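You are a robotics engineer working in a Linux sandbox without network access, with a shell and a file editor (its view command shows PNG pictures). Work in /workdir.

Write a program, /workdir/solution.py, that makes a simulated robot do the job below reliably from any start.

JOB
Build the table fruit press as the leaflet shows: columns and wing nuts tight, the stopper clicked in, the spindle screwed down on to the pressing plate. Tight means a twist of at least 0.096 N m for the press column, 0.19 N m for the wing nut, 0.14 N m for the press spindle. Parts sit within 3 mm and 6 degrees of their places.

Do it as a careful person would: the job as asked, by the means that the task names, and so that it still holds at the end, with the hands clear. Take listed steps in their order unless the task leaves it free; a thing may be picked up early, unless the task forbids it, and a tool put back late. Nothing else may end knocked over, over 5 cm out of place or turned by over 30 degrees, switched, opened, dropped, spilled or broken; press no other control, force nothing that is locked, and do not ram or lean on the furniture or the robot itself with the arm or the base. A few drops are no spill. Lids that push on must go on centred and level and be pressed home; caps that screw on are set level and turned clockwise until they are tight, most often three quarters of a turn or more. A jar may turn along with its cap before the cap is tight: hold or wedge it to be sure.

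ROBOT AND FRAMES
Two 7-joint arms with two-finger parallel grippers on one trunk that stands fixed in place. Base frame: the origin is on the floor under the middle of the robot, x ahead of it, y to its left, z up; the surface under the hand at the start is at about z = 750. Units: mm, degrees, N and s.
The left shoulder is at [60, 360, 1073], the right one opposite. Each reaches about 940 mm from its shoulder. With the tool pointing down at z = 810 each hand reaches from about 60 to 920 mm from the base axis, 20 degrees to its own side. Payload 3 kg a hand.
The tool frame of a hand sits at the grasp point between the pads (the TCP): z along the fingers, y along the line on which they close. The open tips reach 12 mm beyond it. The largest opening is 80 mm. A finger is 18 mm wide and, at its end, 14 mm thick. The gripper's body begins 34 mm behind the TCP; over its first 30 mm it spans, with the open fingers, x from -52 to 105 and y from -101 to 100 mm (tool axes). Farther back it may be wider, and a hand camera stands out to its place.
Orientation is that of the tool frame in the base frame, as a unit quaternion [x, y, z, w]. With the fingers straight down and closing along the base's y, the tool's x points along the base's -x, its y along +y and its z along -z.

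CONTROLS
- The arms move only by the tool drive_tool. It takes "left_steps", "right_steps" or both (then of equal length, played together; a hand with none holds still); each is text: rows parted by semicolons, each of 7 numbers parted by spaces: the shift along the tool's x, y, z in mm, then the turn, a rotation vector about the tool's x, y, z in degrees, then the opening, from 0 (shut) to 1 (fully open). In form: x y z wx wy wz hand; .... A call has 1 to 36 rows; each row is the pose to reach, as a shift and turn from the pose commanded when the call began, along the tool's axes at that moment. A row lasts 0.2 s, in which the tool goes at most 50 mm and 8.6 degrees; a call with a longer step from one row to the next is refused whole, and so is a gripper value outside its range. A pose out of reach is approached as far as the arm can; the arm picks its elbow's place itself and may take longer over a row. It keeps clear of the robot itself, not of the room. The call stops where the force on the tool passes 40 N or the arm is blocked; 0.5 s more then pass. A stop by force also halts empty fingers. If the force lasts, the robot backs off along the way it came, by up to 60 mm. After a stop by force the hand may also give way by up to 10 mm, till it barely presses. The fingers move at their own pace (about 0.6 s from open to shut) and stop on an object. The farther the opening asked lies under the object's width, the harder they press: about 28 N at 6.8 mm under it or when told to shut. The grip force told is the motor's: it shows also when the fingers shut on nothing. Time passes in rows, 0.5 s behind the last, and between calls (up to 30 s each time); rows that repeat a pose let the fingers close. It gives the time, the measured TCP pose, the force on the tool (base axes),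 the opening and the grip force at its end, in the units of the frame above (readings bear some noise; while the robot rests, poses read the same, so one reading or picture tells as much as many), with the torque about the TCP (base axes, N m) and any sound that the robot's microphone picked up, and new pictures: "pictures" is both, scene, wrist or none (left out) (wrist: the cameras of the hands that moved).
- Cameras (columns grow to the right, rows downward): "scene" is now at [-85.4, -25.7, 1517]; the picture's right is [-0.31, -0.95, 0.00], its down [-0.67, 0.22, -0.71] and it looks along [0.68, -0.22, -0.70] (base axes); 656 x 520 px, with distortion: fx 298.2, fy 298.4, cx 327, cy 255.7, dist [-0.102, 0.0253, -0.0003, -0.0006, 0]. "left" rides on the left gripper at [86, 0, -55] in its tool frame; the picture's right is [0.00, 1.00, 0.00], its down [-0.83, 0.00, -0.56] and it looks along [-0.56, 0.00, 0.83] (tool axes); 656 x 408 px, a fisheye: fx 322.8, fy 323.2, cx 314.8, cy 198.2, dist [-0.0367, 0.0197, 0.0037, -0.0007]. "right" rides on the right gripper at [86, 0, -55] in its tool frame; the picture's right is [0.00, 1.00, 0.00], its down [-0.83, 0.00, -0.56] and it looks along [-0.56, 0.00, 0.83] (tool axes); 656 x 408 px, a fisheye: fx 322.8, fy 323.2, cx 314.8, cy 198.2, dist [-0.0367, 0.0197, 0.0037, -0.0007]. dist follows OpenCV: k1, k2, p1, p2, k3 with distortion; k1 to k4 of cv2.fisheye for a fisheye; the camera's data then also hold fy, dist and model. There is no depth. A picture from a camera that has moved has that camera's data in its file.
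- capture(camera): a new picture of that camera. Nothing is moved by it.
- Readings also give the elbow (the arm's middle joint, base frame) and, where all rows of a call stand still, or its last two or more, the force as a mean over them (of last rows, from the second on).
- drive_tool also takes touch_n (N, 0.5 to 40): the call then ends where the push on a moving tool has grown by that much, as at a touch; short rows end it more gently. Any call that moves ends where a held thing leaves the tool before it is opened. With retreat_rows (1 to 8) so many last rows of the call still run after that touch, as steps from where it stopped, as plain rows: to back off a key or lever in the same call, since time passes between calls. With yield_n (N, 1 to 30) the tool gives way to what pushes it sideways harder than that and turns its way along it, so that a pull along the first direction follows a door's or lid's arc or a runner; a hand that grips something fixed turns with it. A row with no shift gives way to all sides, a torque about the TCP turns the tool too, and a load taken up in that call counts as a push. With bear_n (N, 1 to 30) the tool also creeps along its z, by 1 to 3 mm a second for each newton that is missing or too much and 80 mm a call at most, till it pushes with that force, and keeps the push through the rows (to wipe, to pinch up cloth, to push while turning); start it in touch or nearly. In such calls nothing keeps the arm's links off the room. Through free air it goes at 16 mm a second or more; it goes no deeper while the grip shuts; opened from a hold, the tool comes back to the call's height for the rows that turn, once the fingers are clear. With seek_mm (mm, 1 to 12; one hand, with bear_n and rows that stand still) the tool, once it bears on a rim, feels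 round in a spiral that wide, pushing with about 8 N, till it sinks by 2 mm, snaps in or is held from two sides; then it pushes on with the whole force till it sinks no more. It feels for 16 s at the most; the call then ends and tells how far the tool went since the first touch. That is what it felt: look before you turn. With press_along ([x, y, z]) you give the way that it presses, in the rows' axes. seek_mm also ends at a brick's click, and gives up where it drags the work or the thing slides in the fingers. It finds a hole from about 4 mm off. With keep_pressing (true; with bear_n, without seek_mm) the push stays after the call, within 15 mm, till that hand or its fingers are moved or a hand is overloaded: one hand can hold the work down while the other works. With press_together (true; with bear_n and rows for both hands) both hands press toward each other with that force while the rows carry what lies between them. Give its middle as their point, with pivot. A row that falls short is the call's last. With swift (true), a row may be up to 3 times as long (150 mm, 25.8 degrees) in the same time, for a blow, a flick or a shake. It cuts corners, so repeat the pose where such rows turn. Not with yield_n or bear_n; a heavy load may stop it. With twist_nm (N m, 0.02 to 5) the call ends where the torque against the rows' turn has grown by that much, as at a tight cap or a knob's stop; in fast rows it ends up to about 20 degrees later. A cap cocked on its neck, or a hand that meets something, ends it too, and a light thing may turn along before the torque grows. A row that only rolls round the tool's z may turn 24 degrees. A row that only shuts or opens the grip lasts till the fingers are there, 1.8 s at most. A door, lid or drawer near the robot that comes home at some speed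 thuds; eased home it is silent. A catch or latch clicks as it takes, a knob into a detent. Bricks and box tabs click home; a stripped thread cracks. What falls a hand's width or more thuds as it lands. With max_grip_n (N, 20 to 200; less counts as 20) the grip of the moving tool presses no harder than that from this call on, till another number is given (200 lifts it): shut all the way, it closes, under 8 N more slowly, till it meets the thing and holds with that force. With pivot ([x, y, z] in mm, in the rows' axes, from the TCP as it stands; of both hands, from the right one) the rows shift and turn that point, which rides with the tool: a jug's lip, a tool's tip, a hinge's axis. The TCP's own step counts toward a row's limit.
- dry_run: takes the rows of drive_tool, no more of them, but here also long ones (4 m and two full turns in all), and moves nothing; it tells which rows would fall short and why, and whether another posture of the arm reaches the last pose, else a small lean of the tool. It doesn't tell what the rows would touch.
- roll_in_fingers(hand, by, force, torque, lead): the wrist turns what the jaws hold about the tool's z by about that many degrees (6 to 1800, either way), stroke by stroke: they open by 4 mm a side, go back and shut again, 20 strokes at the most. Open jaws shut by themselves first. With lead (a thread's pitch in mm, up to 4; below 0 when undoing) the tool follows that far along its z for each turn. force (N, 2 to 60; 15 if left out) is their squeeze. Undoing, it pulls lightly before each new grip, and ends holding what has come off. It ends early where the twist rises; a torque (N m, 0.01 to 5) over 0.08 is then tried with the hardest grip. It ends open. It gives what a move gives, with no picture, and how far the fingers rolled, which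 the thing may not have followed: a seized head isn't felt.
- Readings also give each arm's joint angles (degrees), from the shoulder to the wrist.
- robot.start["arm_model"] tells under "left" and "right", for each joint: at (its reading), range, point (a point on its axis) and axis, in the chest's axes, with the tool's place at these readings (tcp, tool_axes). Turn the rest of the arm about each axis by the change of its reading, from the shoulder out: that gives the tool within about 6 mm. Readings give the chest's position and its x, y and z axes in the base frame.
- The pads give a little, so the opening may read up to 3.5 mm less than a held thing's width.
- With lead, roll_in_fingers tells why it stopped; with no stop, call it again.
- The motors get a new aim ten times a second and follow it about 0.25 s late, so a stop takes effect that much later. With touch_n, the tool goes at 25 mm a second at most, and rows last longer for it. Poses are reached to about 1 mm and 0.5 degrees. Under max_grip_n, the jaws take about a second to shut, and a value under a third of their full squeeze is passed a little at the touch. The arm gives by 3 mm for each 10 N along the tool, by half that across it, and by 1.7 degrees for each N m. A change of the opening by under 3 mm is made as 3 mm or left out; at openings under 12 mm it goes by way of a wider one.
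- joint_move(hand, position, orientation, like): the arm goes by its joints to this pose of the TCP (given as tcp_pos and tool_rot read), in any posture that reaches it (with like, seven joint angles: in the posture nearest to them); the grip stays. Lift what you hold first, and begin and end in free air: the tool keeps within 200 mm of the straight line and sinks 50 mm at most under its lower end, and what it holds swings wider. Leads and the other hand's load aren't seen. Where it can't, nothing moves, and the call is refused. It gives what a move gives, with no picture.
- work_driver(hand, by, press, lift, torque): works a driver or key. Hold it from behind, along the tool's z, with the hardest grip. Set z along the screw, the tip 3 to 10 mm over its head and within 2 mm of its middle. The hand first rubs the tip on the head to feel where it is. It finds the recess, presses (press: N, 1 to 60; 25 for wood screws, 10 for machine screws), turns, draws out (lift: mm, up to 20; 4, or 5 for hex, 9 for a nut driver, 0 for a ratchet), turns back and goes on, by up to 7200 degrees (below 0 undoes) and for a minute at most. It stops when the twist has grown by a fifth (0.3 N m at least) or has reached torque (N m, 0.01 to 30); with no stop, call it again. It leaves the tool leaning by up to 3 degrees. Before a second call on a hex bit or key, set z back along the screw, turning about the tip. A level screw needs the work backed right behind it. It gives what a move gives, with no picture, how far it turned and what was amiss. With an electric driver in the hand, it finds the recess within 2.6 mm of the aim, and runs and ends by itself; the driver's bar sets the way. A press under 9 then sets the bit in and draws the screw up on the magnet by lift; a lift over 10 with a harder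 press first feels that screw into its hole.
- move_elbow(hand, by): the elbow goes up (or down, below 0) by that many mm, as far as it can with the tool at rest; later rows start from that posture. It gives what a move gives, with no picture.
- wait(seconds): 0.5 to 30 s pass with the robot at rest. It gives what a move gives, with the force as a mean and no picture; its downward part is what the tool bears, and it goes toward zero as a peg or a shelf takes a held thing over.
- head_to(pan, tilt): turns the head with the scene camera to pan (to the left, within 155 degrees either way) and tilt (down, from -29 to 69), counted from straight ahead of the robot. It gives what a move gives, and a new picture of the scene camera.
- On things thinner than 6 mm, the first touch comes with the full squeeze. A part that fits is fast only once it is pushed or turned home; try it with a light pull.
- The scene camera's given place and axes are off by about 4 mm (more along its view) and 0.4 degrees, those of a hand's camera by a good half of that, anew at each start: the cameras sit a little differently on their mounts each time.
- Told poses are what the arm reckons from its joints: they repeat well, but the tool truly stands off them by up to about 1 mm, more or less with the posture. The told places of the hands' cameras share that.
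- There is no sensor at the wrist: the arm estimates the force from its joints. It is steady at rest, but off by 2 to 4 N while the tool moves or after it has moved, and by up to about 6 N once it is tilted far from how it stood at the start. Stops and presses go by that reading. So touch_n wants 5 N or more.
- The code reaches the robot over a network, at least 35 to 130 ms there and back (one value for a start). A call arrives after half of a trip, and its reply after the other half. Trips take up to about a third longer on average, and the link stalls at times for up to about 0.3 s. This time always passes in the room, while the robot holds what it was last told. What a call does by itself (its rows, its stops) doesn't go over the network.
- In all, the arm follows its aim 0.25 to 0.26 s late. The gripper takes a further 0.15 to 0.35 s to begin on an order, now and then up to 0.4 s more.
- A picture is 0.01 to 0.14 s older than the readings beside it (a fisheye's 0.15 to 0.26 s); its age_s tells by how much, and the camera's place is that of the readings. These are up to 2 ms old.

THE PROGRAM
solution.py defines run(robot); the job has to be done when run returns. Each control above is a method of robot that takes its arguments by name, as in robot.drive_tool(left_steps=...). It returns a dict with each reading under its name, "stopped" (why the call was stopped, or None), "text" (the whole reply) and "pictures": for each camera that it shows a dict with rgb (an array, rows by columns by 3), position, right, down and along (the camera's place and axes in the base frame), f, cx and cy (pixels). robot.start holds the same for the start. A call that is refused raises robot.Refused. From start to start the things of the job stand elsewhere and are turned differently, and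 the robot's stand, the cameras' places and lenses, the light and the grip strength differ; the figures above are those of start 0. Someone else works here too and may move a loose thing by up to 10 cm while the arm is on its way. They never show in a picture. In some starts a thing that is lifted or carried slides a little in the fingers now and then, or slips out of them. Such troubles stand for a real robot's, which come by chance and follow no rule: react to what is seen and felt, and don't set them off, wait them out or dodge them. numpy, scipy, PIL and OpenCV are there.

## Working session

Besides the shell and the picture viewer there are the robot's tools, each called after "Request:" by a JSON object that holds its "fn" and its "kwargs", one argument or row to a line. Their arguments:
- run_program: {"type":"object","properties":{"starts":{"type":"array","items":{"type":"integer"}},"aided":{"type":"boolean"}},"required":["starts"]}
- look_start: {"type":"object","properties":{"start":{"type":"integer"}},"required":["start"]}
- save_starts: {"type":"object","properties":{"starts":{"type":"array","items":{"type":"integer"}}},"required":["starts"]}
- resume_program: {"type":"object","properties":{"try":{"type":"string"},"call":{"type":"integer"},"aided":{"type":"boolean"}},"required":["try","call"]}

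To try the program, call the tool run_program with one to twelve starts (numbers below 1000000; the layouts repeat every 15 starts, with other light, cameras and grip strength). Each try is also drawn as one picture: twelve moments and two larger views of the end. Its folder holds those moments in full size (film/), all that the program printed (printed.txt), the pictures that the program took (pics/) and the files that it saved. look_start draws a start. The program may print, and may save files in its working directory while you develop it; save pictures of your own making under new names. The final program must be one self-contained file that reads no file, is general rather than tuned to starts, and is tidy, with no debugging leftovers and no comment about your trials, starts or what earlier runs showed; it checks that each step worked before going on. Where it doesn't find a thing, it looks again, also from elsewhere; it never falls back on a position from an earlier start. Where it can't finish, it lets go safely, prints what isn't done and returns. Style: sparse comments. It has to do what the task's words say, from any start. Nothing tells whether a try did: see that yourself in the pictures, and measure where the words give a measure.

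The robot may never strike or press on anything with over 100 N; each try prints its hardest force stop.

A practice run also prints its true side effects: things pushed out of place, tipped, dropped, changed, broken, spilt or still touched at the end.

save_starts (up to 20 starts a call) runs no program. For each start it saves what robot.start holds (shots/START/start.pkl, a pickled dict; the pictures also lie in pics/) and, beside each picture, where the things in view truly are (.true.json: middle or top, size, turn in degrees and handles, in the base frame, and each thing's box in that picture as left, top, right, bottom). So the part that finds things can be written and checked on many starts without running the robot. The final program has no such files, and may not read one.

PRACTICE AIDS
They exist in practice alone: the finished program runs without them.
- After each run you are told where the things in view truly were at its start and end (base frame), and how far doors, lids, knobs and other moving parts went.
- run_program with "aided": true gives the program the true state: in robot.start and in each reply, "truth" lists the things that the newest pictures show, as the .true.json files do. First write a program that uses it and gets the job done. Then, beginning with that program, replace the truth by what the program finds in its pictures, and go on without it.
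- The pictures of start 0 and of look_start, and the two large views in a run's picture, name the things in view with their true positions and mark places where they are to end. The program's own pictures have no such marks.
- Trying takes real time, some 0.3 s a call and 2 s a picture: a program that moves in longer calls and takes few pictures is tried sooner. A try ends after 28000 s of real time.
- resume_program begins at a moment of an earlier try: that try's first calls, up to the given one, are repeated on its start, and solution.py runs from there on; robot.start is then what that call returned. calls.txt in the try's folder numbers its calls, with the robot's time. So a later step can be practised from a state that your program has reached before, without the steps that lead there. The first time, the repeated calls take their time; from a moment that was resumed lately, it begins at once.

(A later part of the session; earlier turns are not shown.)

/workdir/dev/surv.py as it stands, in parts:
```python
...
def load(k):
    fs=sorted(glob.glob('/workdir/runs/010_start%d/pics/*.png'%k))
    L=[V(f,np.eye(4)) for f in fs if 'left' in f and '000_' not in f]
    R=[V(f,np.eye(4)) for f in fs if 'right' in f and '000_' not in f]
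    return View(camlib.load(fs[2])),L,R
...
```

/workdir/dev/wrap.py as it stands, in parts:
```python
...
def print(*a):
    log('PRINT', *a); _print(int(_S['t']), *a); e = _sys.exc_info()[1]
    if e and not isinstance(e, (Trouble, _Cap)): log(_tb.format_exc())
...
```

```bash
cd /workdir && sed -n 311,620p src/50_job.py
```

```text
        for price in (0.09, 0.04, 0.02):
            for _ in range(3):
                change = self.see_load(arm, goal, price)
                if change < 2.5 and self.left_to_go(arm, goal) < low + 15:
                    break
                if change > 2.5:
                    arm.move(self.above(arm, goal, max(low, self.left_to_go(arm, goal))), rest=2)
                else:
                    arm.move(self.above(arm, goal, self.left_to_go(arm, goal)))
                    if not arm.move(self.above(arm, goal, low), rest=2):
                        raise Trouble('it caught on the way down')
            if self.enter(arm, goal):
                return
            arm.shift(max(4, low - self.left_to_go(arm, goal)) * Z, rest=2)
        raise Trouble('it does not go in')

    def let_go(self, arm, goal=None):
        part = arm.load
        part.pose = goal.host.pose @ goal.local if goal and goal.depth else arm.pose @ arm.hold
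        part.in_stand = bool(goal and goal.depth and goal.host is self.board)
        arm.load = None
        arm.fingers(arm.grasp.opening)
        self.back_off(arm)

    @staticmethod
    def back_off(arm):
        arm.move(arm.in_reach(arm.aim @ BACK), rest=2)
        arm.raise_elbow()

    def transfer(self, part, leg):
        arm, goal = leg.arm, leg.goal
        self.pick(part, leg)
        part.hints.append(goal.host.pose @ goal.local)
        self.put(arm, goal)
        part.hints = []
        if goal.host is self.base:
            part.seat = goal
            if part.kind.thread:
                return self.screw(arm, part)
        self.let_go(arm, goal)

    # Fastening

    def screw(self, arm, part, turned=0):
        """Turns a part that sits on its thread, stroke by stroke, till it is tight.

        The wrist reads twists roughly, so what they exceed a loose part's by is summed up as `proof`.
        """
        thread, seat = part.kind.thread, self.base.pose @ part.seat.local
        grip = seat[:3, 3] + (part.kind.grips[0].point[2] + 3.3) * Z
        arm.load, part.pose = None, arm.pose @ arm.hold
        if tilt(arm.aim @ frame(rot=DOWN)) > 1.5 or norm((arm.pose[:3, 3] - grip)[:2]) > 1.5:
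            arm.fingers(thread.opening)
            arm.move(upright(grip - thread.sunk(turned) * Z, arm.split(arm.aim)[6]))
        for _ in range(45):
            before = arm.posture(arm.aim)[2]
            room = before + thread.stroke / 2
            if room < 25:
                self.wind_back(arm, part, grip - thread.sunk(turned) * Z)
                continue
            late = part.proof > 0 or turned + room > thread.degrees - 330
            angle = 10 if part.proof and not part.kind.rounded else room - 7 * late
            twists = self.stroke(arm, thread, angle, thread.sunk(turned + angle) - thread.sunk(turned), late)
            turned += before - arm.posture(arm.aim)[2]
            missed = arm.gap < part.kind.grips[0].width - 3
            arm.fingers(thread.opening)
            part.pose = frame(seat[:3, 3] - thread.sunk(turned) * Z, turn(Z, bearing((arm.pose @ arm.hold)[:3, 0])))
            if twists and not missed:
                twist = np.mean([thread.limit if twist is None else twist - arm.twist for twist in twists])
                part.proof = max(0, part.proof + twist - thread.loose)
            part.fast = part.proof > 0.2
            if part.fast or missed or turned > thread.degrees + 1100:
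                break
        self.back_off(arm)
        if not part.fast:
            raise Trouble('it does not get tight')

    @staticmethod
    def stroke(arm, thread, angle, sink, late):
        """Grips and turns. Late in the thread, or after a stop, a slow bit follows.

        Gives the twists read then, with None for a stop at the limit.
        """
        poses = [arm.aim] * (3 if arm.opening else 0) + arm.rolled(arm.aim, angle, sink, 15 if late else 23.5)
        free = arm.drive(poses, [0] * len(poses), 8, swift=True, twist_nm=thread.limit)
        if not free and not any(word in arm.stopped for word in ('torque', 'twist')):
            raise Trouble('the hand was stopped while it turned')
        if free and not late:
            return []
        twists = [None] if not free else [arm.twist] if angle > 40 else []
        arm.drive(arm.rolled(arm.aim, 7, 0, 2.5), [0] * 3, 8, twist_nm=0.8)
        return twists + [arm.twist]

    @staticmethod
    def wind_back(arm, part, grip):
        thread = part.kind.thread
        if not arm.opening:
            arm.fingers(thread.opening)
        back = thread.stroke / 2 - arm.posture(arm.aim)[2] if part.kind.rounded else thread.stroke
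        poses = arm.rolled(arm.aim, -back, 0, 23.5)
        end = upright(grip, arm.split(poses[-1])[6])
        poses = [moved(pose, thread.lift * Z) for pose in [arm.aim] * 2 + poses + [end]] if thread.lift else poses[:-1]
        if not arm.drive(poses + [end], [thread.opening] * (len(poses) + 1), 8, swift=True):
            raise Trouble('the hand was stopped while it went back')

    def reach_for(self, part, at, yaws, opening):
        """Brings the best placed hand down to a point on a part that is in its seat."""
        relief = Relief(self.things(part))
        tools = np.array([upright(at, yaw) for yaw in yaws])
        checks = [(tips(opening), 2, 1, np.inf), (BODY, 9, 5, np.inf)]
        costs = np.array([charge(strain(arm, tools, relief, 35), tools, relief, checks)
                          + abs(arm.posture(tools)[2] - arm.posture(arm.aim)[2]) / 400
                          + norm(arm.pose[:3, 3] - at) / 300 for arm in self.arms])
        if not np.isfinite(costs.min()):
            raise Trouble('no hand gets at it')
        side, yaw = np.unravel_index(costs.argmin(), costs.shape)
        arm, tool = self.arms[side], tools[yaw]
        self.travel(arm, tool @ frame(-22 * Z), opening)
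        return arm, tool

    def screw_on(self, part):
        """Takes up a part again that is on its thread but not yet tight."""
        seat = self.base.pose @ part.seat.local
        at = np.r_[seat[:2, 3], part.pose[2, 3] + part.kind.grips[0].point[2] + 3.3]
        yaws = bearing(part.pose[:3, 0]) + np.arange(0, 360, 15 if part.kind.rounded else 180)
        arm, tool = self.reach_for(part, at, yaws, part.kind.thread.opening)
        if arm.feel((tool - arm.pose)[:3, 3], 7):
            raise Trouble('the fingers met something')
        arm.hold = inverse(arm.pose) @ part.pose
        self.screw(arm, part, part.kind.thread.degrees * np.clip((seat - part.pose)[2, 3] / part.kind.thread.travel, 0, 1))

    def click_in(self, part):
        """Presses on the stopper with the shut fingers, harder and harder, till it clicks."""
        top = carry(self.base.pose @ part.seat.local, 38.4 * Z)
        arm, tool = self.reach_for(part, top + 12 * Z, range(0, 360, 15), 0)
        arm.feel((tool - arm.pose)[:3, 3] - 6 * Z, 7)
        for newtons in (14, 22, 30):
            if not arm.clicked:
                arm.bear(newtons)
        if not arm.clicked:
            arm.shift(-6 * Z, step=1)
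        arm.aim = arm.pose
        self.back_off(arm)
        arm.fingers(60)
        part.proof += 1
        part.fast = arm.clicked or part.proof > 2
        if not part.fast:
            part.seat = None
            raise Trouble('no click was heard')

    # Seeing it through

    def advance(self, part):
        """Does the next thing that a part needs."""
        if not part.seat and not part.in_stand:
            self.find(part)
        if not part.seat:
            for arm in self.arms:
                arm.clicked = False
            leg = self.plan(part)
            self.transfer(part, leg) if leg else self.clear_round(part)
        while part.seat and not part.done:
            part.fast |= part.shape is STOPPER and any(arm.clicked for arm in self.arms)
            ready = part.fast or not (part.kind.thread or part.shape is STOPPER)
            if self.confirm(part, ready):
                part.done = ready
                if not ready:
                    self.screw_on(part) if part.kind.thread else self.click_in(part)
                continue
            part.fast, part.proof = False, 0
            if not self.sits(part, part.seat, False) or not part.kind.thread:
                part.seat = None
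            raise Trouble('it does not sit right')

    def confirm(self, part, home):
        """Whether a part sits in its seat, as seen from where the hand is or, in doubt, from two more sides."""
        arm = min(self.arms, key=lambda one: norm(one.pose[:3, 3] - part.middle))
        views, pose = [arm.view()], part.pose
        if self.inspect(part, views) and self.sits(part, part.seat, home):
            return True
        part.pose = pose
        views += self.look(part.middle, 2, 170, earlier=views)
        return self.inspect(part, views) and self.sits(part, part.seat, home)

    def clear_round(self, part):
        """Moves away a loose part that keeps the hands from this one."""
        loose = [other for other in self.parts if other is not part and other.pose is not None and not other.seat]
        for other in sorted(loose, key=lambda one: norm(one.middle - part.middle) - one.shape.radius)[:4]:
            rest = self.things(part, other)
            if route(self.arms, part, self.base, self.board, rest, rest):
                return self.set_aside(other, avoid=[(part.middle, 115)])
        raise Trouble('no hand gets at it')

    def set_aside(self, part, **options):
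        if not part.in_stand:
            self.find(part)
        leg = self.plan(part, direct=False, **options)
        if not leg:
            raise Trouble('the %s can not be moved' % part.kind.name)
        self.transfer(part, leg)

    def make_room(self):
        """Lays parts down elsewhere that no hand would get at once the press has grown."""
        built = []
        for part in self.parts:
            if part.pose is not None and part.shape not in (COLUMN, SLAT):
                later = self.fixed + built + [one for one in self.parts[len(built) + 1:] if one.pose is not None]
                for _ in range(3):
                    leg = route(self.arms, part, self.base, self.board, later, later)
                    if not built or leg and leg.cost < 25:
                        break
                    self.attempt(self.set_aside, part, later=later)
                    if part.pose is None:
                        break
            seats = places(part.kind, self.base, part.kind.seats, built)
            built.append(Thing(part.shape, self.base.pose @ seats[0].local))

    def attempt(self, step, part, **options):
        """Tries a step; after trouble the hands are left empty and clear."""
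        try:
            step(part, **options)
        except Exception as trouble:
            print('%s: %s' % (part.kind.name, trouble))
            part.in_stand = False
            for arm in self.arms:
                self.free_hand(arm)

    def free_hand(self, arm):
        for put_away in (self.lay_down, self.lower_here):
            part = arm.load
            try:
                if part:
                    arm.check_load()
                    put_away(arm)
            except Dropped:
                part.last_seen, arm.load = carry(arm.pose @ arm.hold, part.shape.middle), None
                part.last_seen[2] = min(part.last_seen[2], Relief(self.things()).height(part.last_seen, 5) + 15)
            except Exception as trouble:
                print('%s, while laying it down: %s' % (part.kind.name, trouble))
        if arm.pose[2, 3] < 1050:
            arm.aim = arm.pose
            arm.fingers(min(80, arm.gap + 14) if arm.opening == 0 else arm.opening)
            self.back_off(arm)

    def lower_here(self, arm):
        arm.aim = arm.pose
        arm.feel(-max(1, 3 - Relief(self.fixed).rise(carry(arm.pose @ arm.hold, arm.load.shape.points))) * Z)
        self.let_go(arm)

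    def lay_down(self, arm):
        """Puts what a hand holds where it can be taken up again."""
        kind, things = arm.load.kind, self.things()
        relief, down = Relief(things), downward(arm.load.hints[0])
        goals = stands(kind, self.board, things)
        for rest, _ in kind.rests:
            rest = nearest_rest(kind, rest, down)
            goals += [goal._replace(cost=goal.cost + 3) for goal in spots(kind, rest, self.board, relief, arm.pose[:3, 3])]
        poses = np.array([goal.host.pose @ goal.local for goal in goals])
        costs = prices(arm, [arm.grasp], poses, True, relief, 30)[0] + [goal.cost for goal in goals]
        if not np.isfinite(costs.min()):
            raise Trouble('there is no room for it')
        goal = goals[costs.argmin()]
        self.put(arm, goal)
        self.let_go(arm, goal)

    def mount(self, parts):
        """Mounts the parts of one kind; one that gives trouble waits till the others are in."""
        while not all(part.done for part in parts):
            part = min((part for part in parts if not part.done), key=lambda one: one.tries // 3)
            if part.tries == 12 or max(arm.time for arm in self.arms) > PATIENCE:
                raise Trouble('the %s could not be mounted' % part.kind.name)
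            part.tries += 1
            self.attempt(self.advance, part)

    def review(self):
        """A last look at the whole press. The hoop hides and holds the slats."""
        views = self.look(carry(self.base.pose, 110 * Z), 4, 230)
        for part in self.parts:
            if part.shape is not SLAT and self.inspect(part, views):
                part.done = self.sits(part, part.seat, False)


def run(robot):
    job = Job(robot)
    try:
        job.take_stock()
        job.make_room()
        for name in KINDS:
            job.mount(job.of_kind(name))
        job.review()
    except Exception as trouble:
        print('Stopped:', trouble)
    for arm in job.arms:
        try:
            job.park(arm)
        except (Trouble, robot.Refused) as trouble:
            print('Not parked:', trouble)
    undone = [part.kind.name for part in job.parts if not part.done] if job.parts else list(KINDS)
    print('Not done: ' + ', '.join(undone) if undone else 'The press is built.')
```

```bash
cd /workdir && cat dev/kin.py dev/mock.py dev/wrap.py dev/ed.py build.sh mk.sh; cat dev/t38.py dev/t39.py
```

```text
"""exact kinematics + link spheres; python3 dev/kin.py GLOB [limit]"""
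import sys,re,pickle,glob
sys.path.insert(0,'/workdir/dev')
from dl import *
from scipy.optimize import least_squares
from scipy.spatial import cKDTree
S0=pickle.load(open('/workdir/shots/0/start.pkl','rb'))
def fk(side,q):
    m=S0['arm_model'][side]; T=frame(S0['chest position']); P=[];A=[]
    for k in range(7):
        P.append(carry(T,m['point'][k])); A.append(T[:3,:3]@m['axis'][k])
        T=spun(T,unit(np.array(m['axis'][k])),q[k]-m['at'][k],m['point'][k])
    return T@frame(m['tcp'],np.array(m['tool_axes']).T),np.array(P),np.array(A)
def ik(side,pose,q357,q0=None):
    best=None
    b=bearing(pose[:3,3]-np.array([60,360 if side=='left' else -360,0])); sg=-1 if side=='left' else 1
    for q in ([q0] if q0 is not None else [])+[[wrap(sg*b-q357[0]*f),s,q357[0],100,q357[1],80,q357[2]] for s in (25,-25) for f in (1,.5)]:
        def res(q):
            d=inverse(pose)@fk(side,q)[0]; return np.r_[d[:3,3],4*rotvec(d[:3,:3]),1.5*(q[2::2]-q357)]
        r=least_squares(res,np.array(q,float),max_nfev=30)
        if best is None or r.cost<best.cost: best=r
        if r.cost<4: break
    return best.x,best.cost
def spheres(side,q):
    T,P,A=fk(side,q); wrist=P[4]; fa=A[4]*np.sign(A[4]@(wrist-P[3])); left=A[5]; z=T[:3,2]; hub=T[:3,3]-207*z
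    S=[('housing',wrist+82*left,48),('link6',wrist,52),('hub',hub-35*z,46),('hub',hub+20*z,44),('flange',hub+77*z+60*T[:3,1],30),('flange',hub+77*z-60*T[:3,1],30)]
    S+=[('slim',wrist-t*fa+80*left,32) for t in (50,100,150,200)]+[('fore',wrist-t*fa,57) for t in (215,260,320)]+[('elbow',P[3],70)]
    return S,P
def swivel(side,q):
    T,P,A=fk(side,q); u=unit(P[4]-P[0]); e=P[3]-P[0]; e=e-(e@u)*u; up=unit(Z-u[2]*u); return np.degrees(np.arctan2(np.cross(up,e)@u,up@e))
PAT=re.compile(r'\s*(\d+)\s+\S+\s+\.([lr]) (\S+) n\d+ \[([^\]]*)\] L(\d+) Y(-?\d+) .* q \[([^\]]*)\](.*)')
def calls(run):
    for l in open(run+'/log.txt'):
        m=PAT.match(l)
        if m: yield int(m[1]),dict(l='left',r='right')[m[2]],m[3],np.array(m[4].split(),float),float(m[5]),float(m[6]),np.array(m[7].split(','),float),m[8]
def solve(side,at,L,Yaw,q357):
    """lean direction is not logged: solve for it too"""
    best=None; b=bearing(at-np.array([60,360 if side=='left' else -360,0])); sg=-1 if side=='left' else 1
    sol_=[]
    for s in (25,-25):
      for q6 in (40,80,120):
        def res(x):
            q=np.array([x[0],x[1],q357[0],x[2],q357[1],x[3],q357[2]]); T=fk(side,q)[0]; lean=between(-Z,T[:3,2]); yaw=bearing(-(turn(lean,1).T@T[:3,0]))
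            return np.r_[T[:3,3]-at,3*(norm(lean)-L),3*wrap(yaw-Yaw)]
        r=least_squares(res,[wrap(sg*b-q357[0]),s,100,q6],max_nfev=25); x=r.x
        if 6<x[2]<174: sol_.append((r.cost,np.array([wrap(x[0]),x[1],q357[0],x[2],q357[1],x[3],q357[2]])))
        if L<3 and r.cost<8: return sol_[-1:]
    sol_.sort(key=lambda s:s[0]); out=[]
    for c,q in sol_:
        if c<max(12,sol_[0][0]+1) and all(abs(q-o[1]).max()>3 for o in out): out.append((c,q))
    return out
if __name__=='__main__':
  for run in sorted(glob.glob('/workdir/runs/'+sys.argv[1])):
    E=[e for e in pickle.load(open(run+'/events.pkl','rb')) if len(e['things'])>15]; lim=float(sys.argv[2]) if len(sys.argv)>2 else 0
    for n,side,who,at,L,Yw,q357,rest in calls(run):
        blocked='blocked' in rest
        if not (blocked or lim and L>15 and ('lower_round' in who or 'enter/feel' in who)): continue
        e=max([e for e in E if e['n']<=n] or E[:1],key=lambda e:e['n'])
        things=[(s,carry(p,getattr(sol,s).points)) for s,p in e['things'] if s not in('TABLE','LABEL')]
        for c,q in solve(side,at,L,Yw,q357):
            S,P=spheres(side,q); d=min((norm(pts-ctr,axis=1).min()-r,nm,s) for nm,ctr,r in S for s,pts in things+[('table',np.array([[max(ctr[0],500),ctr[1],755]]))])
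            if blocked or d[0]<lim: print(run[-12:],n,who,'BLOCKED' if blocked else '',at,'L%d'%L,'cost%.0f'%c,q.round(),'swivel %.0f'%swivel(side,q),'clear %.0f %s %s'%d)
"""Kinematic stand-in for the robot with perfect sight: checks logic, row limits and collisions."""
from dl import *
import pickle, traceback, random
class Refused(Exception): pass
def depth(points,thing):
    p=carry(inverse(thing.pose),points); s=thing.shape
    p=p[((p>s.points.min(0)-1)&(p<s.points.max(0)+1)).all(1)]
    if not len(p): return -9
    return -((s.planes[...,:3]@p.T+s.planes[...,3:]).max(1)).min()
def grounded(p,g):
    r=rested(p.kind,p.pose,g)
    if norm(rotvec(r[:3,:3]@p.pose[:3,:3].T))<6 and abs(r[2,3]-p.pose[2,3])<3: return r
    rise=g.rise(carry(p.pose,p.shape.points),-2); return moved(p.pose,rise*Z) if abs(rise)<2.5 else p.pose
class Mock:
    Refused=Refused
    def __init__(s,k,world=None,verbose=True,drops=0):
        s.start=pickle.load(open('/workdir/shots/%d/start.pkl'%k,'rb')); s.t=0; s.n=0; s.v=verbose; s.pics=0; s.drops=drops
        w=world or pickle.load(open('/workdir/dev/world%d.pkl'%k,'rb'))
        s.T=[Thing(sh,p) for sh,(n,p) in zip((BASE,BOARD,LABEL,TABLE,LEAFLET),w)]+[Part(KINDS[n],p) for n,p in w[5:]]
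        for p in s.T[5:]: p.turned=0; p.pose=grounded(p,Relief(s.T[:5]))
        s.A={d:dict(pose=frame(s.start[d+'_tcp_pos'],Rotation.from_quat(s.start[d+'_tool_rot']).as_matrix()),gap=79.9,held=None) for d in('left','right')}
        s.model={d:Arm(s,d) for d in s.A}; s.hits={}
    def reply(s,stopped=None,**kw):
        r=dict(stopped=stopped,text='',time=s.t,**kw); s.n+=1
        for d,a in s.A.items():
            r[d+'_tcp_pos']=a['pose'][:3,3]; r[d+'_tool_rot']=Rotation.from_matrix(a['pose'][:3,:3]).as_quat(); r[d+'_finger_gap']=a['gap']; r[d+'_joint angles']=[0]*7
            h=a['held']; r[d+'_ft_force']=[0,0,0]; r[d+'_ft_torque']=[0,0,.5 if h and h.kind.thread and h.turned>h.kind.thread.degrees else 0]
        return r
    def capture(s,camera):
        p=dict(s.start['pictures'][camera]); c=s.A[camera]['pose']@LENS; s.pics+=1
        p.update(position=c[:3,3],right=c[:3,0],down=c[:3,1],along=c[:3,2]); return dict(pictures={camera:p})
    def dry_run(s,**kw): return dict(text='every row is in reach')
    def joint_move(s,hand,position,**kw):
        s.t+=5; s.A[hand]['pose']=upright(position,0); print('   (joint move)'); return s.reply()
    def hole(s,p,pose):
        for host,hs in ((s.T[0],p.kind.seats),(s.T[1],p.kind.stands)):
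            for l,d in hs:
                g=host.pose@l
                if norm((g-pose)[:2,3])<2 and tilt(pose)<8 and (pose-g)[2,3]<d+1: return g,host
        return None,None
    def drive_tool(s,swift=False,touch_n=None,bear_n=None,twist_nm=None,**kw):
        d='left' if 'left_steps' in kw else 'right'; a=s.A[d]; rows=[np.array(r.split(),float) for r in kw[d+'_steps'].split(';')]
        assert 1<=len(rows)<=36
        s.t+=.6; p0=a['pose']; prev=np.zeros(7); stop=None; heard=None
        for r in rows:
            dr=rotvec(turn(prev[3:6],1).T@turn(r[3:6],1)); lim=25.8 if swift else 24 if norm(dr[:2])<1e-3 else 8.6
            if norm(r[:3]-prev[:3])>(150 if swift else 50) or norm(dr)>lim: raise Refused('row too long %s %s'%(r-prev,dr))
            prev=r
        if bear_n: s.t+=2; return s.reply(heard='snap' if bear_n>20 else None)
        for r in rows:
            s.t+=.2; goal=p0@nudge(r[:6]); start=a['pose']; rel=inverse(start)@goal; ch=np.r_[rel[:3,3],rotvec(rel[:3,:3])]
            o=r[6]*80; h=a['held']
            if h and o>a['gap']+1:
                g,host=s.hole(h,h.pose)
                if g is None:
                    rest=max((nearest_rest(h.kind,rs,downward(h.pose)) for rs,_ in h.kind.rests),key=lambda m:-m[2]@downward(h.pose))
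                    rot=turn(between(h.pose[:3,:3]@-rest[2],-Z),1)@h.pose[:3,:3]; h.pose=frame(h.middle-rot@h.shape.middle,rot)
                    h.pose=moved(h.pose,Relief(s.T[:5]).rise(carry(h.pose,h.shape.points))*Z)
                elif not h.kind.thread or host is s.T[1]: h.pose=at_height(h.pose,g[2,3])
                a['held']=h=None
            if o==0 and not h and a['gap']>1:
                line=carry(start,np.outer(np.arange(-40,40,.5),Y)[:,None]+np.array([[x,0,z] for x in np.linspace(-8,8,9) for z in np.linspace(-5,11,9)]))
                line=line[abs(np.arange(-40,40,.5))<a['gap']/2]
                for p in s.T[5:]:
                    if norm(p.middle-start[:3,3])<p.shape.radius+20:
                        ins=[i for i,l in enumerate(line) if depth(l,p)>0]
                        if ins: a['held']=h=p; a['hold']=inverse(start)@p.pose; a['gap']=(ins[-1]-ins[0]+1)*.5-.5
            if not h: a['gap']=o
            n=int(max(1,norm(ch[:3])/(.3 if touch_n else 12),norm(ch[3:])/6))
            for i in range(1,n+1):
                pose=start@nudge(ch*i/n)
                g,host=s.hole(h,h.pose) if h else (None,None)
                if h and h.kind.thread and host is s.T[0] and twist_nm:
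                    th=h.kind.thread
                    if h.turned>th.degrees: stop='the torque grew'; break
                    h.turned+=ch[5]/n; h.pose=at_height(pose@a['hold'],g[2,3]-th.travel*h.turned/th.degrees)
                elif h:
                    new=pose@a['hold']
                    if touch_n and (new[2,3]<g[2,3] if g is not None else max(depth(carry(new,h.shape.points),t) for t in (s.T[1],s.T[3]))>.3): stop='touch on the row'; break
                    h.pose=new
                elif touch_n and max(depth(carry(pose,tips(a['gap'])),t) for t in s.T)>.3: stop='touch on the row'; break
                a['pose']=pose
                if touch_n and i<n: continue
                far,bend,roll,_=s.model[d].posture(pose)
                if far>722 or bend>47 or abs(roll)>164: s.hit('reach',(int(far),int(bend),int(roll)),1)
                pts=carry(pose,np.r_[tips(a['gap']),BODY])
                for t in s.T:
                    if t is h or norm(t.middle-pose[:3,3])>t.shape.radius+220: continue
                    nm=t.kind.name if isinstance(t,Part) else 'fixed%d'%s.T.index(t)
                    s.hit('hand',nm,depth(pts,t))
                    if h and g is None: s.hit(h.kind.name,nm,depth(carry(h.pose,h.shape.points),t)-.5)
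            if stop: break
            if h and swift and not twist_nm and s.drops and random.random()<s.drops:
                rot=turn(Z,random.uniform(0,360))@random.choice(h.kind.rests)[0]; h.pose=frame(h.middle-rot@h.shape.middle,rot)
                h.pose=moved(h.pose,Relief([t for t in s.T if t is not h]).rise(carry(h.pose,h.shape.points))*Z); a['held']=None; a['gap']=0
                print('   (dropped at',h.middle,')'); stop='the held thing left the tool'; break
        return s.reply(stop)
    def hit(s,a,b,dp):
        if dp>.4 and s.hits.get((a,b),-9)<s.n-3: s.hits[a,b]=s.n; print('   HIT',a,b,'%.1f'%dp,'call',s.n,[f.name for f in traceback.extract_stack() if f.filename.endswith('sol.py')][-4:])
def patch(m):
    def true(shape,pose):
        p=min((t for t in m.T if t.shape is shape),key=lambda t:norm(t.middle-carry(pose,shape.middle))).pose.copy()
        if shape in (STOPPER,COLUMN,PLATE): p=spun(p,Z,bearing((inverse(p)@pose)[:3,0]))
        elif shape in (SLAT,HOOP,BAR,NUT,SPINDLE) and (inverse(p)@pose)[0,0]<0: p=spun(p,Z,180)
        return p
    def locate_(kind,views,things,near=None,reach=1000,hints=(),odd=False):
        c=[t for t in m.T[5:] if t.kind is kind and all(norm(t.middle-o.middle)>9 for o in things if o.shape is t.shape) and (near is None or norm(t.middle-near)<reach)]
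        return (.5,min(c,key=lambda t:0 if near is None else norm(t.middle-near)).pose.copy()) if c else (0,None)
    sol.fit=lambda shape,pose,*a,**k:true(shape,pose); sol.slid=lambda shape,pose,*a:pose; sol.View.still_shows=lambda *a:True
    sol.slide=lambda shape,poses,*a:true(shape,poses[0]); sol.agreement=lambda *a:.5; sol.find_fingers=lambda v:0
    sol.locate=locate_; sol.View.explain=lambda *a:0
_plan=Job.plan
def plan(s,part,**kw):
    t=time.time(); leg=_plan(s,part,**kw); m=vars(s.robot).get('r',s.robot)
    if leg and m.v:
        a,b=[leg.arm.split(p@leg.grasp.pose) for p in (leg.source,leg.goal.host.pose@leg.goal.local)]
        print('%4d %-7s %s c%.1f %s %s lean%2.0f yaw%4.0f -> %s%s lean%2.0f yaw%4.0f grip%s o%d %.1fs'%(m.t,part.kind.name,leg.arm.side[0],leg.cost,'R' if leg.grasp.rough else ' ',a[:3].astype(int),norm(a[3:6]),a[6],'seat' if leg.goal.host is s.base else 'stand' if leg.goal.depth else 'spot',b[:3].astype(int),norm(b[3:6]),b[6],leg.grasp.pose[:3,3].round(),leg.grasp.opening-leg.grasp.width,time.time()-t))
    elif not leg: qprint('NO LEG',part.kind.name,str(part.middle))
    return leg
Job.plan=plan
def setup(k,**kw):
    m=Mock(k,**kw); patch(m); j=Job(m); j.take_stock(); return m,j
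_pr=print; _last=[None]
def qprint(*a):
    if a not in _last[-2:]: _pr(*a)
    e=sys.exc_info()[1]
    if e and not isinstance(e,Trouble): traceback.print_exc()
    _last.append(a)
sol.print=qprint
if __name__=='__main__':
    for k in map(int,sys.argv[1:]):
        m=Mock(k); patch(m); t=time.time(); print('== layout',k); sol.run(m); print('sim',int(m.t),'calls',m.n,'pics',m.pics,'cpu',int(time.time()-t),'MB',__import__('resource').getrusage(0).ru_maxrss//1024)


# ======================= development wrapper (not part of the final program)
import sys as _sys, resource as _rs, pickle as _pk, time as _tm, traceback as _tb
np.set_printoptions(suppress=True, precision=1, linewidth=200)
_LOG = open('log.txt', 'w', buffering=1); _EV = []; _S = dict(n=0, t=0, t0=_tm.time(), truth=None)
_NAMES = {id(v): k for k, v in list(globals().items()) if isinstance(v, Shape)}
def log(*a): _LOG.write('%4d %6.1f ' % (_S['n'], _S['t']) + ' '.join(str(x) for x in a) + '\n')
_print = print
def print(*a):
    log('PRINT', *a); _print(int(_S['t']), *a); e = _sys.exc_info()[1]
    if e and not isinstance(e, (Trouble, _Cap)): log(_tb.format_exc())
class _Cap(BaseException): pass
class _Proxy:
    def __init__(s, r): s.r, s.start, s.Refused = r, r.start, r.Refused
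    def __getattr__(s, name):
        def call(**kw):
            if _S['t'] > CAP: raise _Cap()
            who = [f.name for f in _tb.extract_stack()[:-1] if f.name not in ('drive', 'move', 'shift', 'w', '<module>')][-2:]
            try: r = getattr(s.r, name)(**kw)
            except s.Refused as e: _S['n'] += 1; log('  REFUSED', name, who, e, str(kw)[:600]); raise
            _S['n'] += 1; _S['t'] = r.get('time', _S['t'])
            side = 'left' if 'left_steps' in kw or 'left' in (kw.get('hand'), kw.get('camera')) else 'right'
            if name == 'capture': _S['truth'] = r.get('truth'); log('  .capture', side)
            elif name == 'dry_run': log('  .dry', side, r['text'][:230])
            else:
                q = frame(r[side + '_tcp_pos'], Rotation.from_quat(r[side + '_tool_rot']).as_matrix()); a = _S['job'].arms[side == 'left']
                sp = a.split(q); rows = kw.get(side + '_steps', '').count(';') + 1
                log('  .%s %s/%s n%d' % (side[0], *who, rows), sp[:3], 'L%.0f Y%.0f' % (norm(sp[3:6]), sp[6]), 'g%.1f' % r[side + '_finger_gap'], 'F', np.array(r[side + '_ft_force']).round(), 'T%.2f' % r[side + '_ft_torque'][2],
                    'q', [int(x) for x in r[side + '_joint angles'][2::2]], (r['stopped'] or '')[:110], r.get('heard') or '', r.get('fingers rolled') or '')
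                more = [l for l in r['text'].split('\n') if not l.startswith(('time', 'left', 'right', 'chest', 'head', 'stopped', 'heard', 'stops so far'))]
                if more and not r['stopped']: log('  TEXT', ' / '.join(more)[:200])
            return r
        return call
def _pp(p): return 'None' if p is None else '%s t%.1f y%.0f' % (p[:3, 3], tilt(p), bearing(p[:3, 0]))
def _true(shape, pose):
    nm = _NAMES[id(shape)].lower(); c = carry(pose, shape.middle)
    ts = [t for t in _S['truth'] or [] if nm in t['name'] and norm(t['centre'] - c) < 150]
    if not ts: return ''
    t = min(ts, key=lambda t: norm(t['centre'] - c)); return '| est-true %s tilt %s' % (c - t['centre'], t['tilt'])
def _ev(tag, shape, views, things, p0, p1, score):
    _EV.append(dict(tag=tag, n=_S['n'], shape=_NAMES[id(shape)], views=[(getattr(v, 'n', 0), getattr(v, 'side', 'scene'), v.pose, v.gap) for v in views],
                    things=[(_NAMES[id(t.shape)], t.pose) for t in things], p0=p0, p1=p1, score=score))
    log('EV%d' % (len(_EV) - 1), tag, _NAMES[id(shape)], '%.2f' % score, _pp(p1), '' if p0 is None or p1 is None else 'd%s r%s' % ((p1 - p0)[:3, 3], rotvec(p1[:3, :3] @ p0[:3, :3].T)), '' if p1 is None else _true(shape, p1))
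def _caller(): return [f.name for f in _tb.extract_stack() if f.name != 'w'][-2]
_view, _slid, _locate, _fit, _agree, _still, _insp = Arm.view, slid, locate, fit, agreement, View.still_shows, Job.inspect
def w(s): v = _view(s); v.n, v.side = _S['n'], s.side; return v
Arm.view = w
def w(shape, pose, pads, view, price): r = _slid(shape, pose, pads, view, price); _ev('see_load', shape, [view], [], pose, r, price); return r
slid = w
def w(s, t, o): r = _still(s, t, o); log('still', r); return r
View.still_shows = w
def w(s, part, views):
    p0 = part.pose; _S['ag'] = []; r = _insp(s, part, views); _ev('inspect', part.shape, views, s.things(part), p0, part.pose, max(_S['ag'], default=0)); return r
Job.inspect = w
def w(kind, views, things, *a): r = _locate(kind, views, things, *a); _ev(_caller(), kind.shape, views, things, None, r[1], r[0]); return r
locate = w
def w(shape, pose, views, things, *a, **k):
    r = _fit(shape, pose, views, things, *a, **k); c = _caller()
    if c not in ('inspect', 'settle', '<listcomp>'): _ev('fit:' + c, shape, views, things, pose, r, 0)
    return r
fit = w
def w(*a):
    r = _agree(*a); c = _caller()
    if c == 'measure_base': log('agreement %.2f' % r)
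    _S.setdefault('ag', []).append(r)
    return r
agreement = w
def _trace(name):
    f = getattr(Job, name)
    def w(s, *a, **k):
        log('>', name, *[x.kind.name for x in (a[0][:1] if name == 'mount' else a) if isinstance(x, Part)]); r = f(s, *a, **k)
        if name == 'plan' and r:
            a, b = [r.arm.split(p @ r.grasp.pose) for p in (r.source, r.goal.host.pose @ r.goal.local)]
            log('LEG %s c%.1f %s %s L%.0f Y%.0f -> %s%s L%.0f Y%.0f grip%s w%.1f short%s' % (r.arm.side, r.cost, 'R' if r.grasp.rough else '', a[:3], norm(a[3:6]), a[6], 'seat' if r.goal.host is s.base else 'stand' if r.goal.depth else 'spot', b[:3], norm(b[3:6]), b[6], r.grasp.pose[:3, 3], r.grasp.width, r.grasp.short))
        if name in ('enter', 'confirm'): log('<', name, r, '' if name != 'enter' else 'left %.1f' % s.left_to_go(*a))
        if name == 'take_stock': log('lens', [(x.lens[:3, 3], rotvec(x.lens[:3, :3])) for x in s.arms])
        if name in ('advance', 'take_stock'): _pk.dump(_EV, open('events.pkl', 'wb')); log('real', int(_tm.time() - _S['t0']), 'cpu', int(_tm.process_time()), 'MB', _rs.getrusage(0).ru_maxrss // 1024)
        return r
    setattr(Job, name, w)
for _n in 'take_stock make_room mount advance find plan pick put enter confirm screw screw_on click_in clear_round set_aside lay_down review'.split(): _trace(_n)
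_init = Job.__init__
def w(s, r): _S['job'] = s; _init(s, r)
Job.__init__ = w
def stage(job, part):
    ready = []
    def step(part):
        if not part.in_stand: job.find(part)
        leg = job.plan(part)
        if not leg or leg.goal.host is job.base: ready.append(1)
        else: job.transfer(part, leg)
    for _ in range(6):
        if not ready: job.attempt(step, part)
_run = run
def run(robot):
    try: (script or _run)(_Proxy(robot))
    except _Cap: print('time cap')
    except Exception: log(_tb.format_exc()); print(_tb.format_exc()[-500:])
    _pk.dump(_EV, open('events.pkl', 'wb'))
CAP, script = 1500, None
import re
def sub(f, old, new, count=1):
    s=open(f).read(); assert s.count(old)>=1, (f, old[:60]); assert count==0 or s.count(old)==count, (f, s.count(old), old[:60])
    open(f,'w').write(s.replace(old,new))
def between(f, a, b, new):
    s=open(f).read(); i=s.index(a); j=s.index(b,i+1) if b else len(s)
    open(f,'w').write(s[:i]+new+s[j:])
M,S,V,W,P,J=['/workdir/src/%s.py'%n for n in ('10_motion','20_shapes','30_vision','35_world','40_plan','50_job')]
#!/bin/sh
cd /workdir; cat src/[0-9]*.py > dev/sol.py
#!/bin/sh
# usage: mk.sh [script]  -> solution.py with the dev wrapper
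cd /workdir; sh build.sh; cat dev/sol.py dev/wrap.py dev/lay.py $1 > solution.py; python3 -c "import solution"; rm -f log.txt
"""collect (q_before, q_after) for go calls"""
from kin import *
out=[]
for run in sorted(glob.glob('/workdir/runs/'+sys.argv[1])):
    last={}; C=list(calls(run))
    for c in C:
        n,side,who,at,L,Yw,q357,rest=c
        p=last.get(side); last[side]=c
        if p is None or not who.endswith('/go') or 'stopped' in rest: continue
        if L<15 and p[4]<15 and n%7: continue
        a=solve(side,p[3],p[4],p[5],p[6]); b=solve(side,at,L,Yw,q357)
        if len(a)==1 and len(b)==1: out.append((run[-11:],n,side,a[0][1],b[0][1],p[4],L))
    print(run,len(out),flush=True)
pickle.dump(out,open('/tmp/go_%s.pkl'%sys.argv[2],'wb'))
from kin import *
D=pickle.load(open('/tmp/go_a.pkl','rb'))+pickle.load(open('/tmp/go_b.pkl','rb'))
class R: start=S0
arms={s:Arm(R,s) for s in('left','right')}
def jac(side,q):
    T,P,A=fk(side,q); return T,np.r_[np.cross(A,T[:3,3]-P).T*np.pi/180,A.T]
def emulate(side,q,goal,W=np.ones(7)):
    a=arms[side]; q=q.copy(); s=fk(side,q)[0]; lv=max(s[2,3],goal[2,3],900)
    for p in a.steps(s,[at_height(s,lv),at_height(goal,lv),goal],25,6)+[goal]:
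        T,J=jac(side,q); d=np.r_[(p-T)[:3,3],rotvec(p[:3,:3]@T[:3,:3].T)]
        q+=W*(np.linalg.pinv(J*W)@d)
    return q
if __name__=='__main__':
  E=[]
  for run,n,side,q0,q1,L0,L1 in D:
    q=emulate(side,q0,fk(side,q1)[0]); E.append((L0,L1,*(q-q1),swivel(side,q0),swivel(side,q1),swivel(side,q)))
    if L1>15: print(run,n,side[0],'L',L0,L1,q0.round(),q1.round(),'err',(q-q1).round(),'sw %.0f %.0f %.0f'%E[-1][-3:])
  E=np.array(E); print(np.percentile(abs(E[:,2:9]),[50,80,95],axis=0))
```

```bash
cd /workdir; python3 -c "
import pickle
s=pickle.load(open('shots/0/start.pkl','rb'))
import pprint
pprint.pprint(s['arm_model'])
print([k for k in s])
"; cat dev/dl.py dev/lay.py
```

```text
{'left': {'at': [15.2, 0.19, 5.64, 113.93, -0.02, 65.87, 20.85],
          'axis': [[0.0, 0.0, -1.0],
                   [0.2622, 0.965, 0.0],
                   [-0.0033, 0.0009, -1.0],
                   [0.3559, 0.9345, -0.0003],
                   [-0.8529, 0.3249, 0.4086],
                   [0.356, 0.9345, -0.0001],
                   [-0.0001, 0.0001, 1.0]],
          'point': [[60.0, 360.0, 0.0],
                    [60.0, 360.0, 0.0],
                    [61.0, 359.7, 316.0],
                    [138.1, 330.4, 315.7],
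                    [497.2, 193.6, 234.1],
                    [497.2, 193.6, 234.1],
                    [579.4, 162.3, 127.1]],
          'range': [[-164.0, 164.0],
                    [-99.0, 99.0],
                    [-164.0, 164.0],
                    [6.0, 174.0],
                    [-164.0, 164.0],
                    [-33.0, 179.0],
                    [-209.0, 119.0]],
          'slides': [False, False, False, False, False, False, False],
          'tcp': [579.4, 162.2, 27.1],
          'tool_axes': [[-1.0, 0.0001, -0.0001],
                        [0.0001, 1.0, -0.0001],
                        [0.0001, -0.0001, -1.0]]},
 'right': {'at': [1.76, -10.25, 0.13, 134.43, 0.01, 55.73, 1.81],
           'axis': [[0.0, 0.0, 1.0],
                    [-0.0306, 0.9995, 0.0],
                    [-0.1778, -0.0055, 0.984],
                    [-0.0328, 0.9995, -0.0004],
                    [0.8268, 0.0269, -0.5618],
                    [-0.0327, 0.9995, -0.0002],
                    [0.0015, -0.0002, -1.0]],
           'point': [[60.0, -360.0, 0.0],
                     [60.0, -360.0, 0.0],
                     [3.8, -361.7, 311.0],
                     [84.9, -359.1, 325.6],
                     [448.8, -347.2, 178.1],
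                     [448.8, -347.2, 178.1],
                     [536.9, -344.3, 71.3]],
           'range': [[-164.0, 164.0],
                     [-99.0, 99.0],
                     [-164.0, 164.0],
                     [6.0, 174.0],
                     [-164.0, 164.0],
                     [-33.0, 179.0],
                     [-209.0, 119.0]],
           'slides': [False, False, False, False, False, False, False],
           'tcp': [537.0, -344.3, -28.7],
           'tool_axes': [[-1.0, -0.0012, -0.0015],
                         [-0.0012, 1.0, -0.0002],
                         [0.0015, -0.0002, -1.0]]}}
['stopped', 'text', 'time', 'left_tcp_pos', 'left_tool_rot', 'left_ft_force', 'left_ft_torque', 'left_finger_gap', 'left_gripper_force', 'left_joint angles', 'left_elbow', 'right_tcp_pos', 'right_tool_rot', 'right_ft_force', 'right_ft_torque', 'right_finger_gap', 'right_gripper_force', 'right_joint angles', 'right_elbow', 'chest position', 'chest axes', 'head pan, tilt', 'pictures', 'arm_model']
import sys; sys.path.insert(0,'/workdir/dev')
from sol import *
import sol
import camlib, glob, json, time
from camlib import sheet
np.set_printoptions(suppress=True,precision=2,linewidth=200)
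def V(f,corr=None,gap=79.9):
    if not f.startswith('/'): 
        r,n=f.split(':'); f=glob.glob('/workdir/runs/%s/pics/%s_*.png'%(r,n))[0]
    d=camlib.load(f)
    if corr is None: corr=nudge(np.array(camlib.CAL0['left' if 'left' in f else 'right']))
    v=View(d,corr,gap); v.f=f; return v
def draw(v,things,at=None,r=60,size=400,occl=True,gamma=.8,others=[]):
    if at is None: s=size/408; o=np.zeros(2); W,H=int(656*s),size
    else:
        rp=r*323/norm(at-v.eye); s=size/2/rp; o=v.project(np.array(at,float))-rp; W=H=size
    im=cv2.warpAffine(np.float32(v.rgb),np.float32([[s,0,-o[0]*s],[0,s,-o[1]*s]]),(W,H),flags=cv2.INTER_CUBIC)
    im=np.ascontiguousarray((255*np.clip(im/255,0,1)**gamma).astype(np.uint8))
    for t in things:
        b=v.blockers([x for x in things+others if x is not t],t.middle,t.shape.radius) if occl else None
        P,T,L=v.outline(t.shape,t.pose,b)
        for p,q in zip(v.project(P-T*.35),v.project(P+T*.35)):
            cv2.line(im,tuple(((p-o)*s*16).astype(int)),tuple(((q-o)*s*16).astype(int)),(0,255,255),1,cv2.LINE_AA,4)
    return im
C0=frame((630,-210,762))
_LAY={0:(763,124,792,-420),1:(816,263,699,-492),2:(790,272,643,-485),3:(792,123,747,-505),4:(802,166,720,-584),5:(827,233,911,-512),6:(782,284,798,-396),7:(737,219,723,-430),8:(727,159,715,-435),9:(690,173,650,-592),10:(756,310,777,-326),11:(825,237,723,-419),12:(752,245,793,-280),13:(838,385,658,-410),14:(829,198,809,-532)}
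def layout(job):
    h,p=[job.of_kind(n)[0] for n in ('hoop','plate')]
    return min(_LAY,key=lambda k:sum(norm(np.subtract(a,t.middle[:2])) for a,t in ((_LAY[k][:2],h),(_LAY[k][2:],p)) if t.pose is not None))
```

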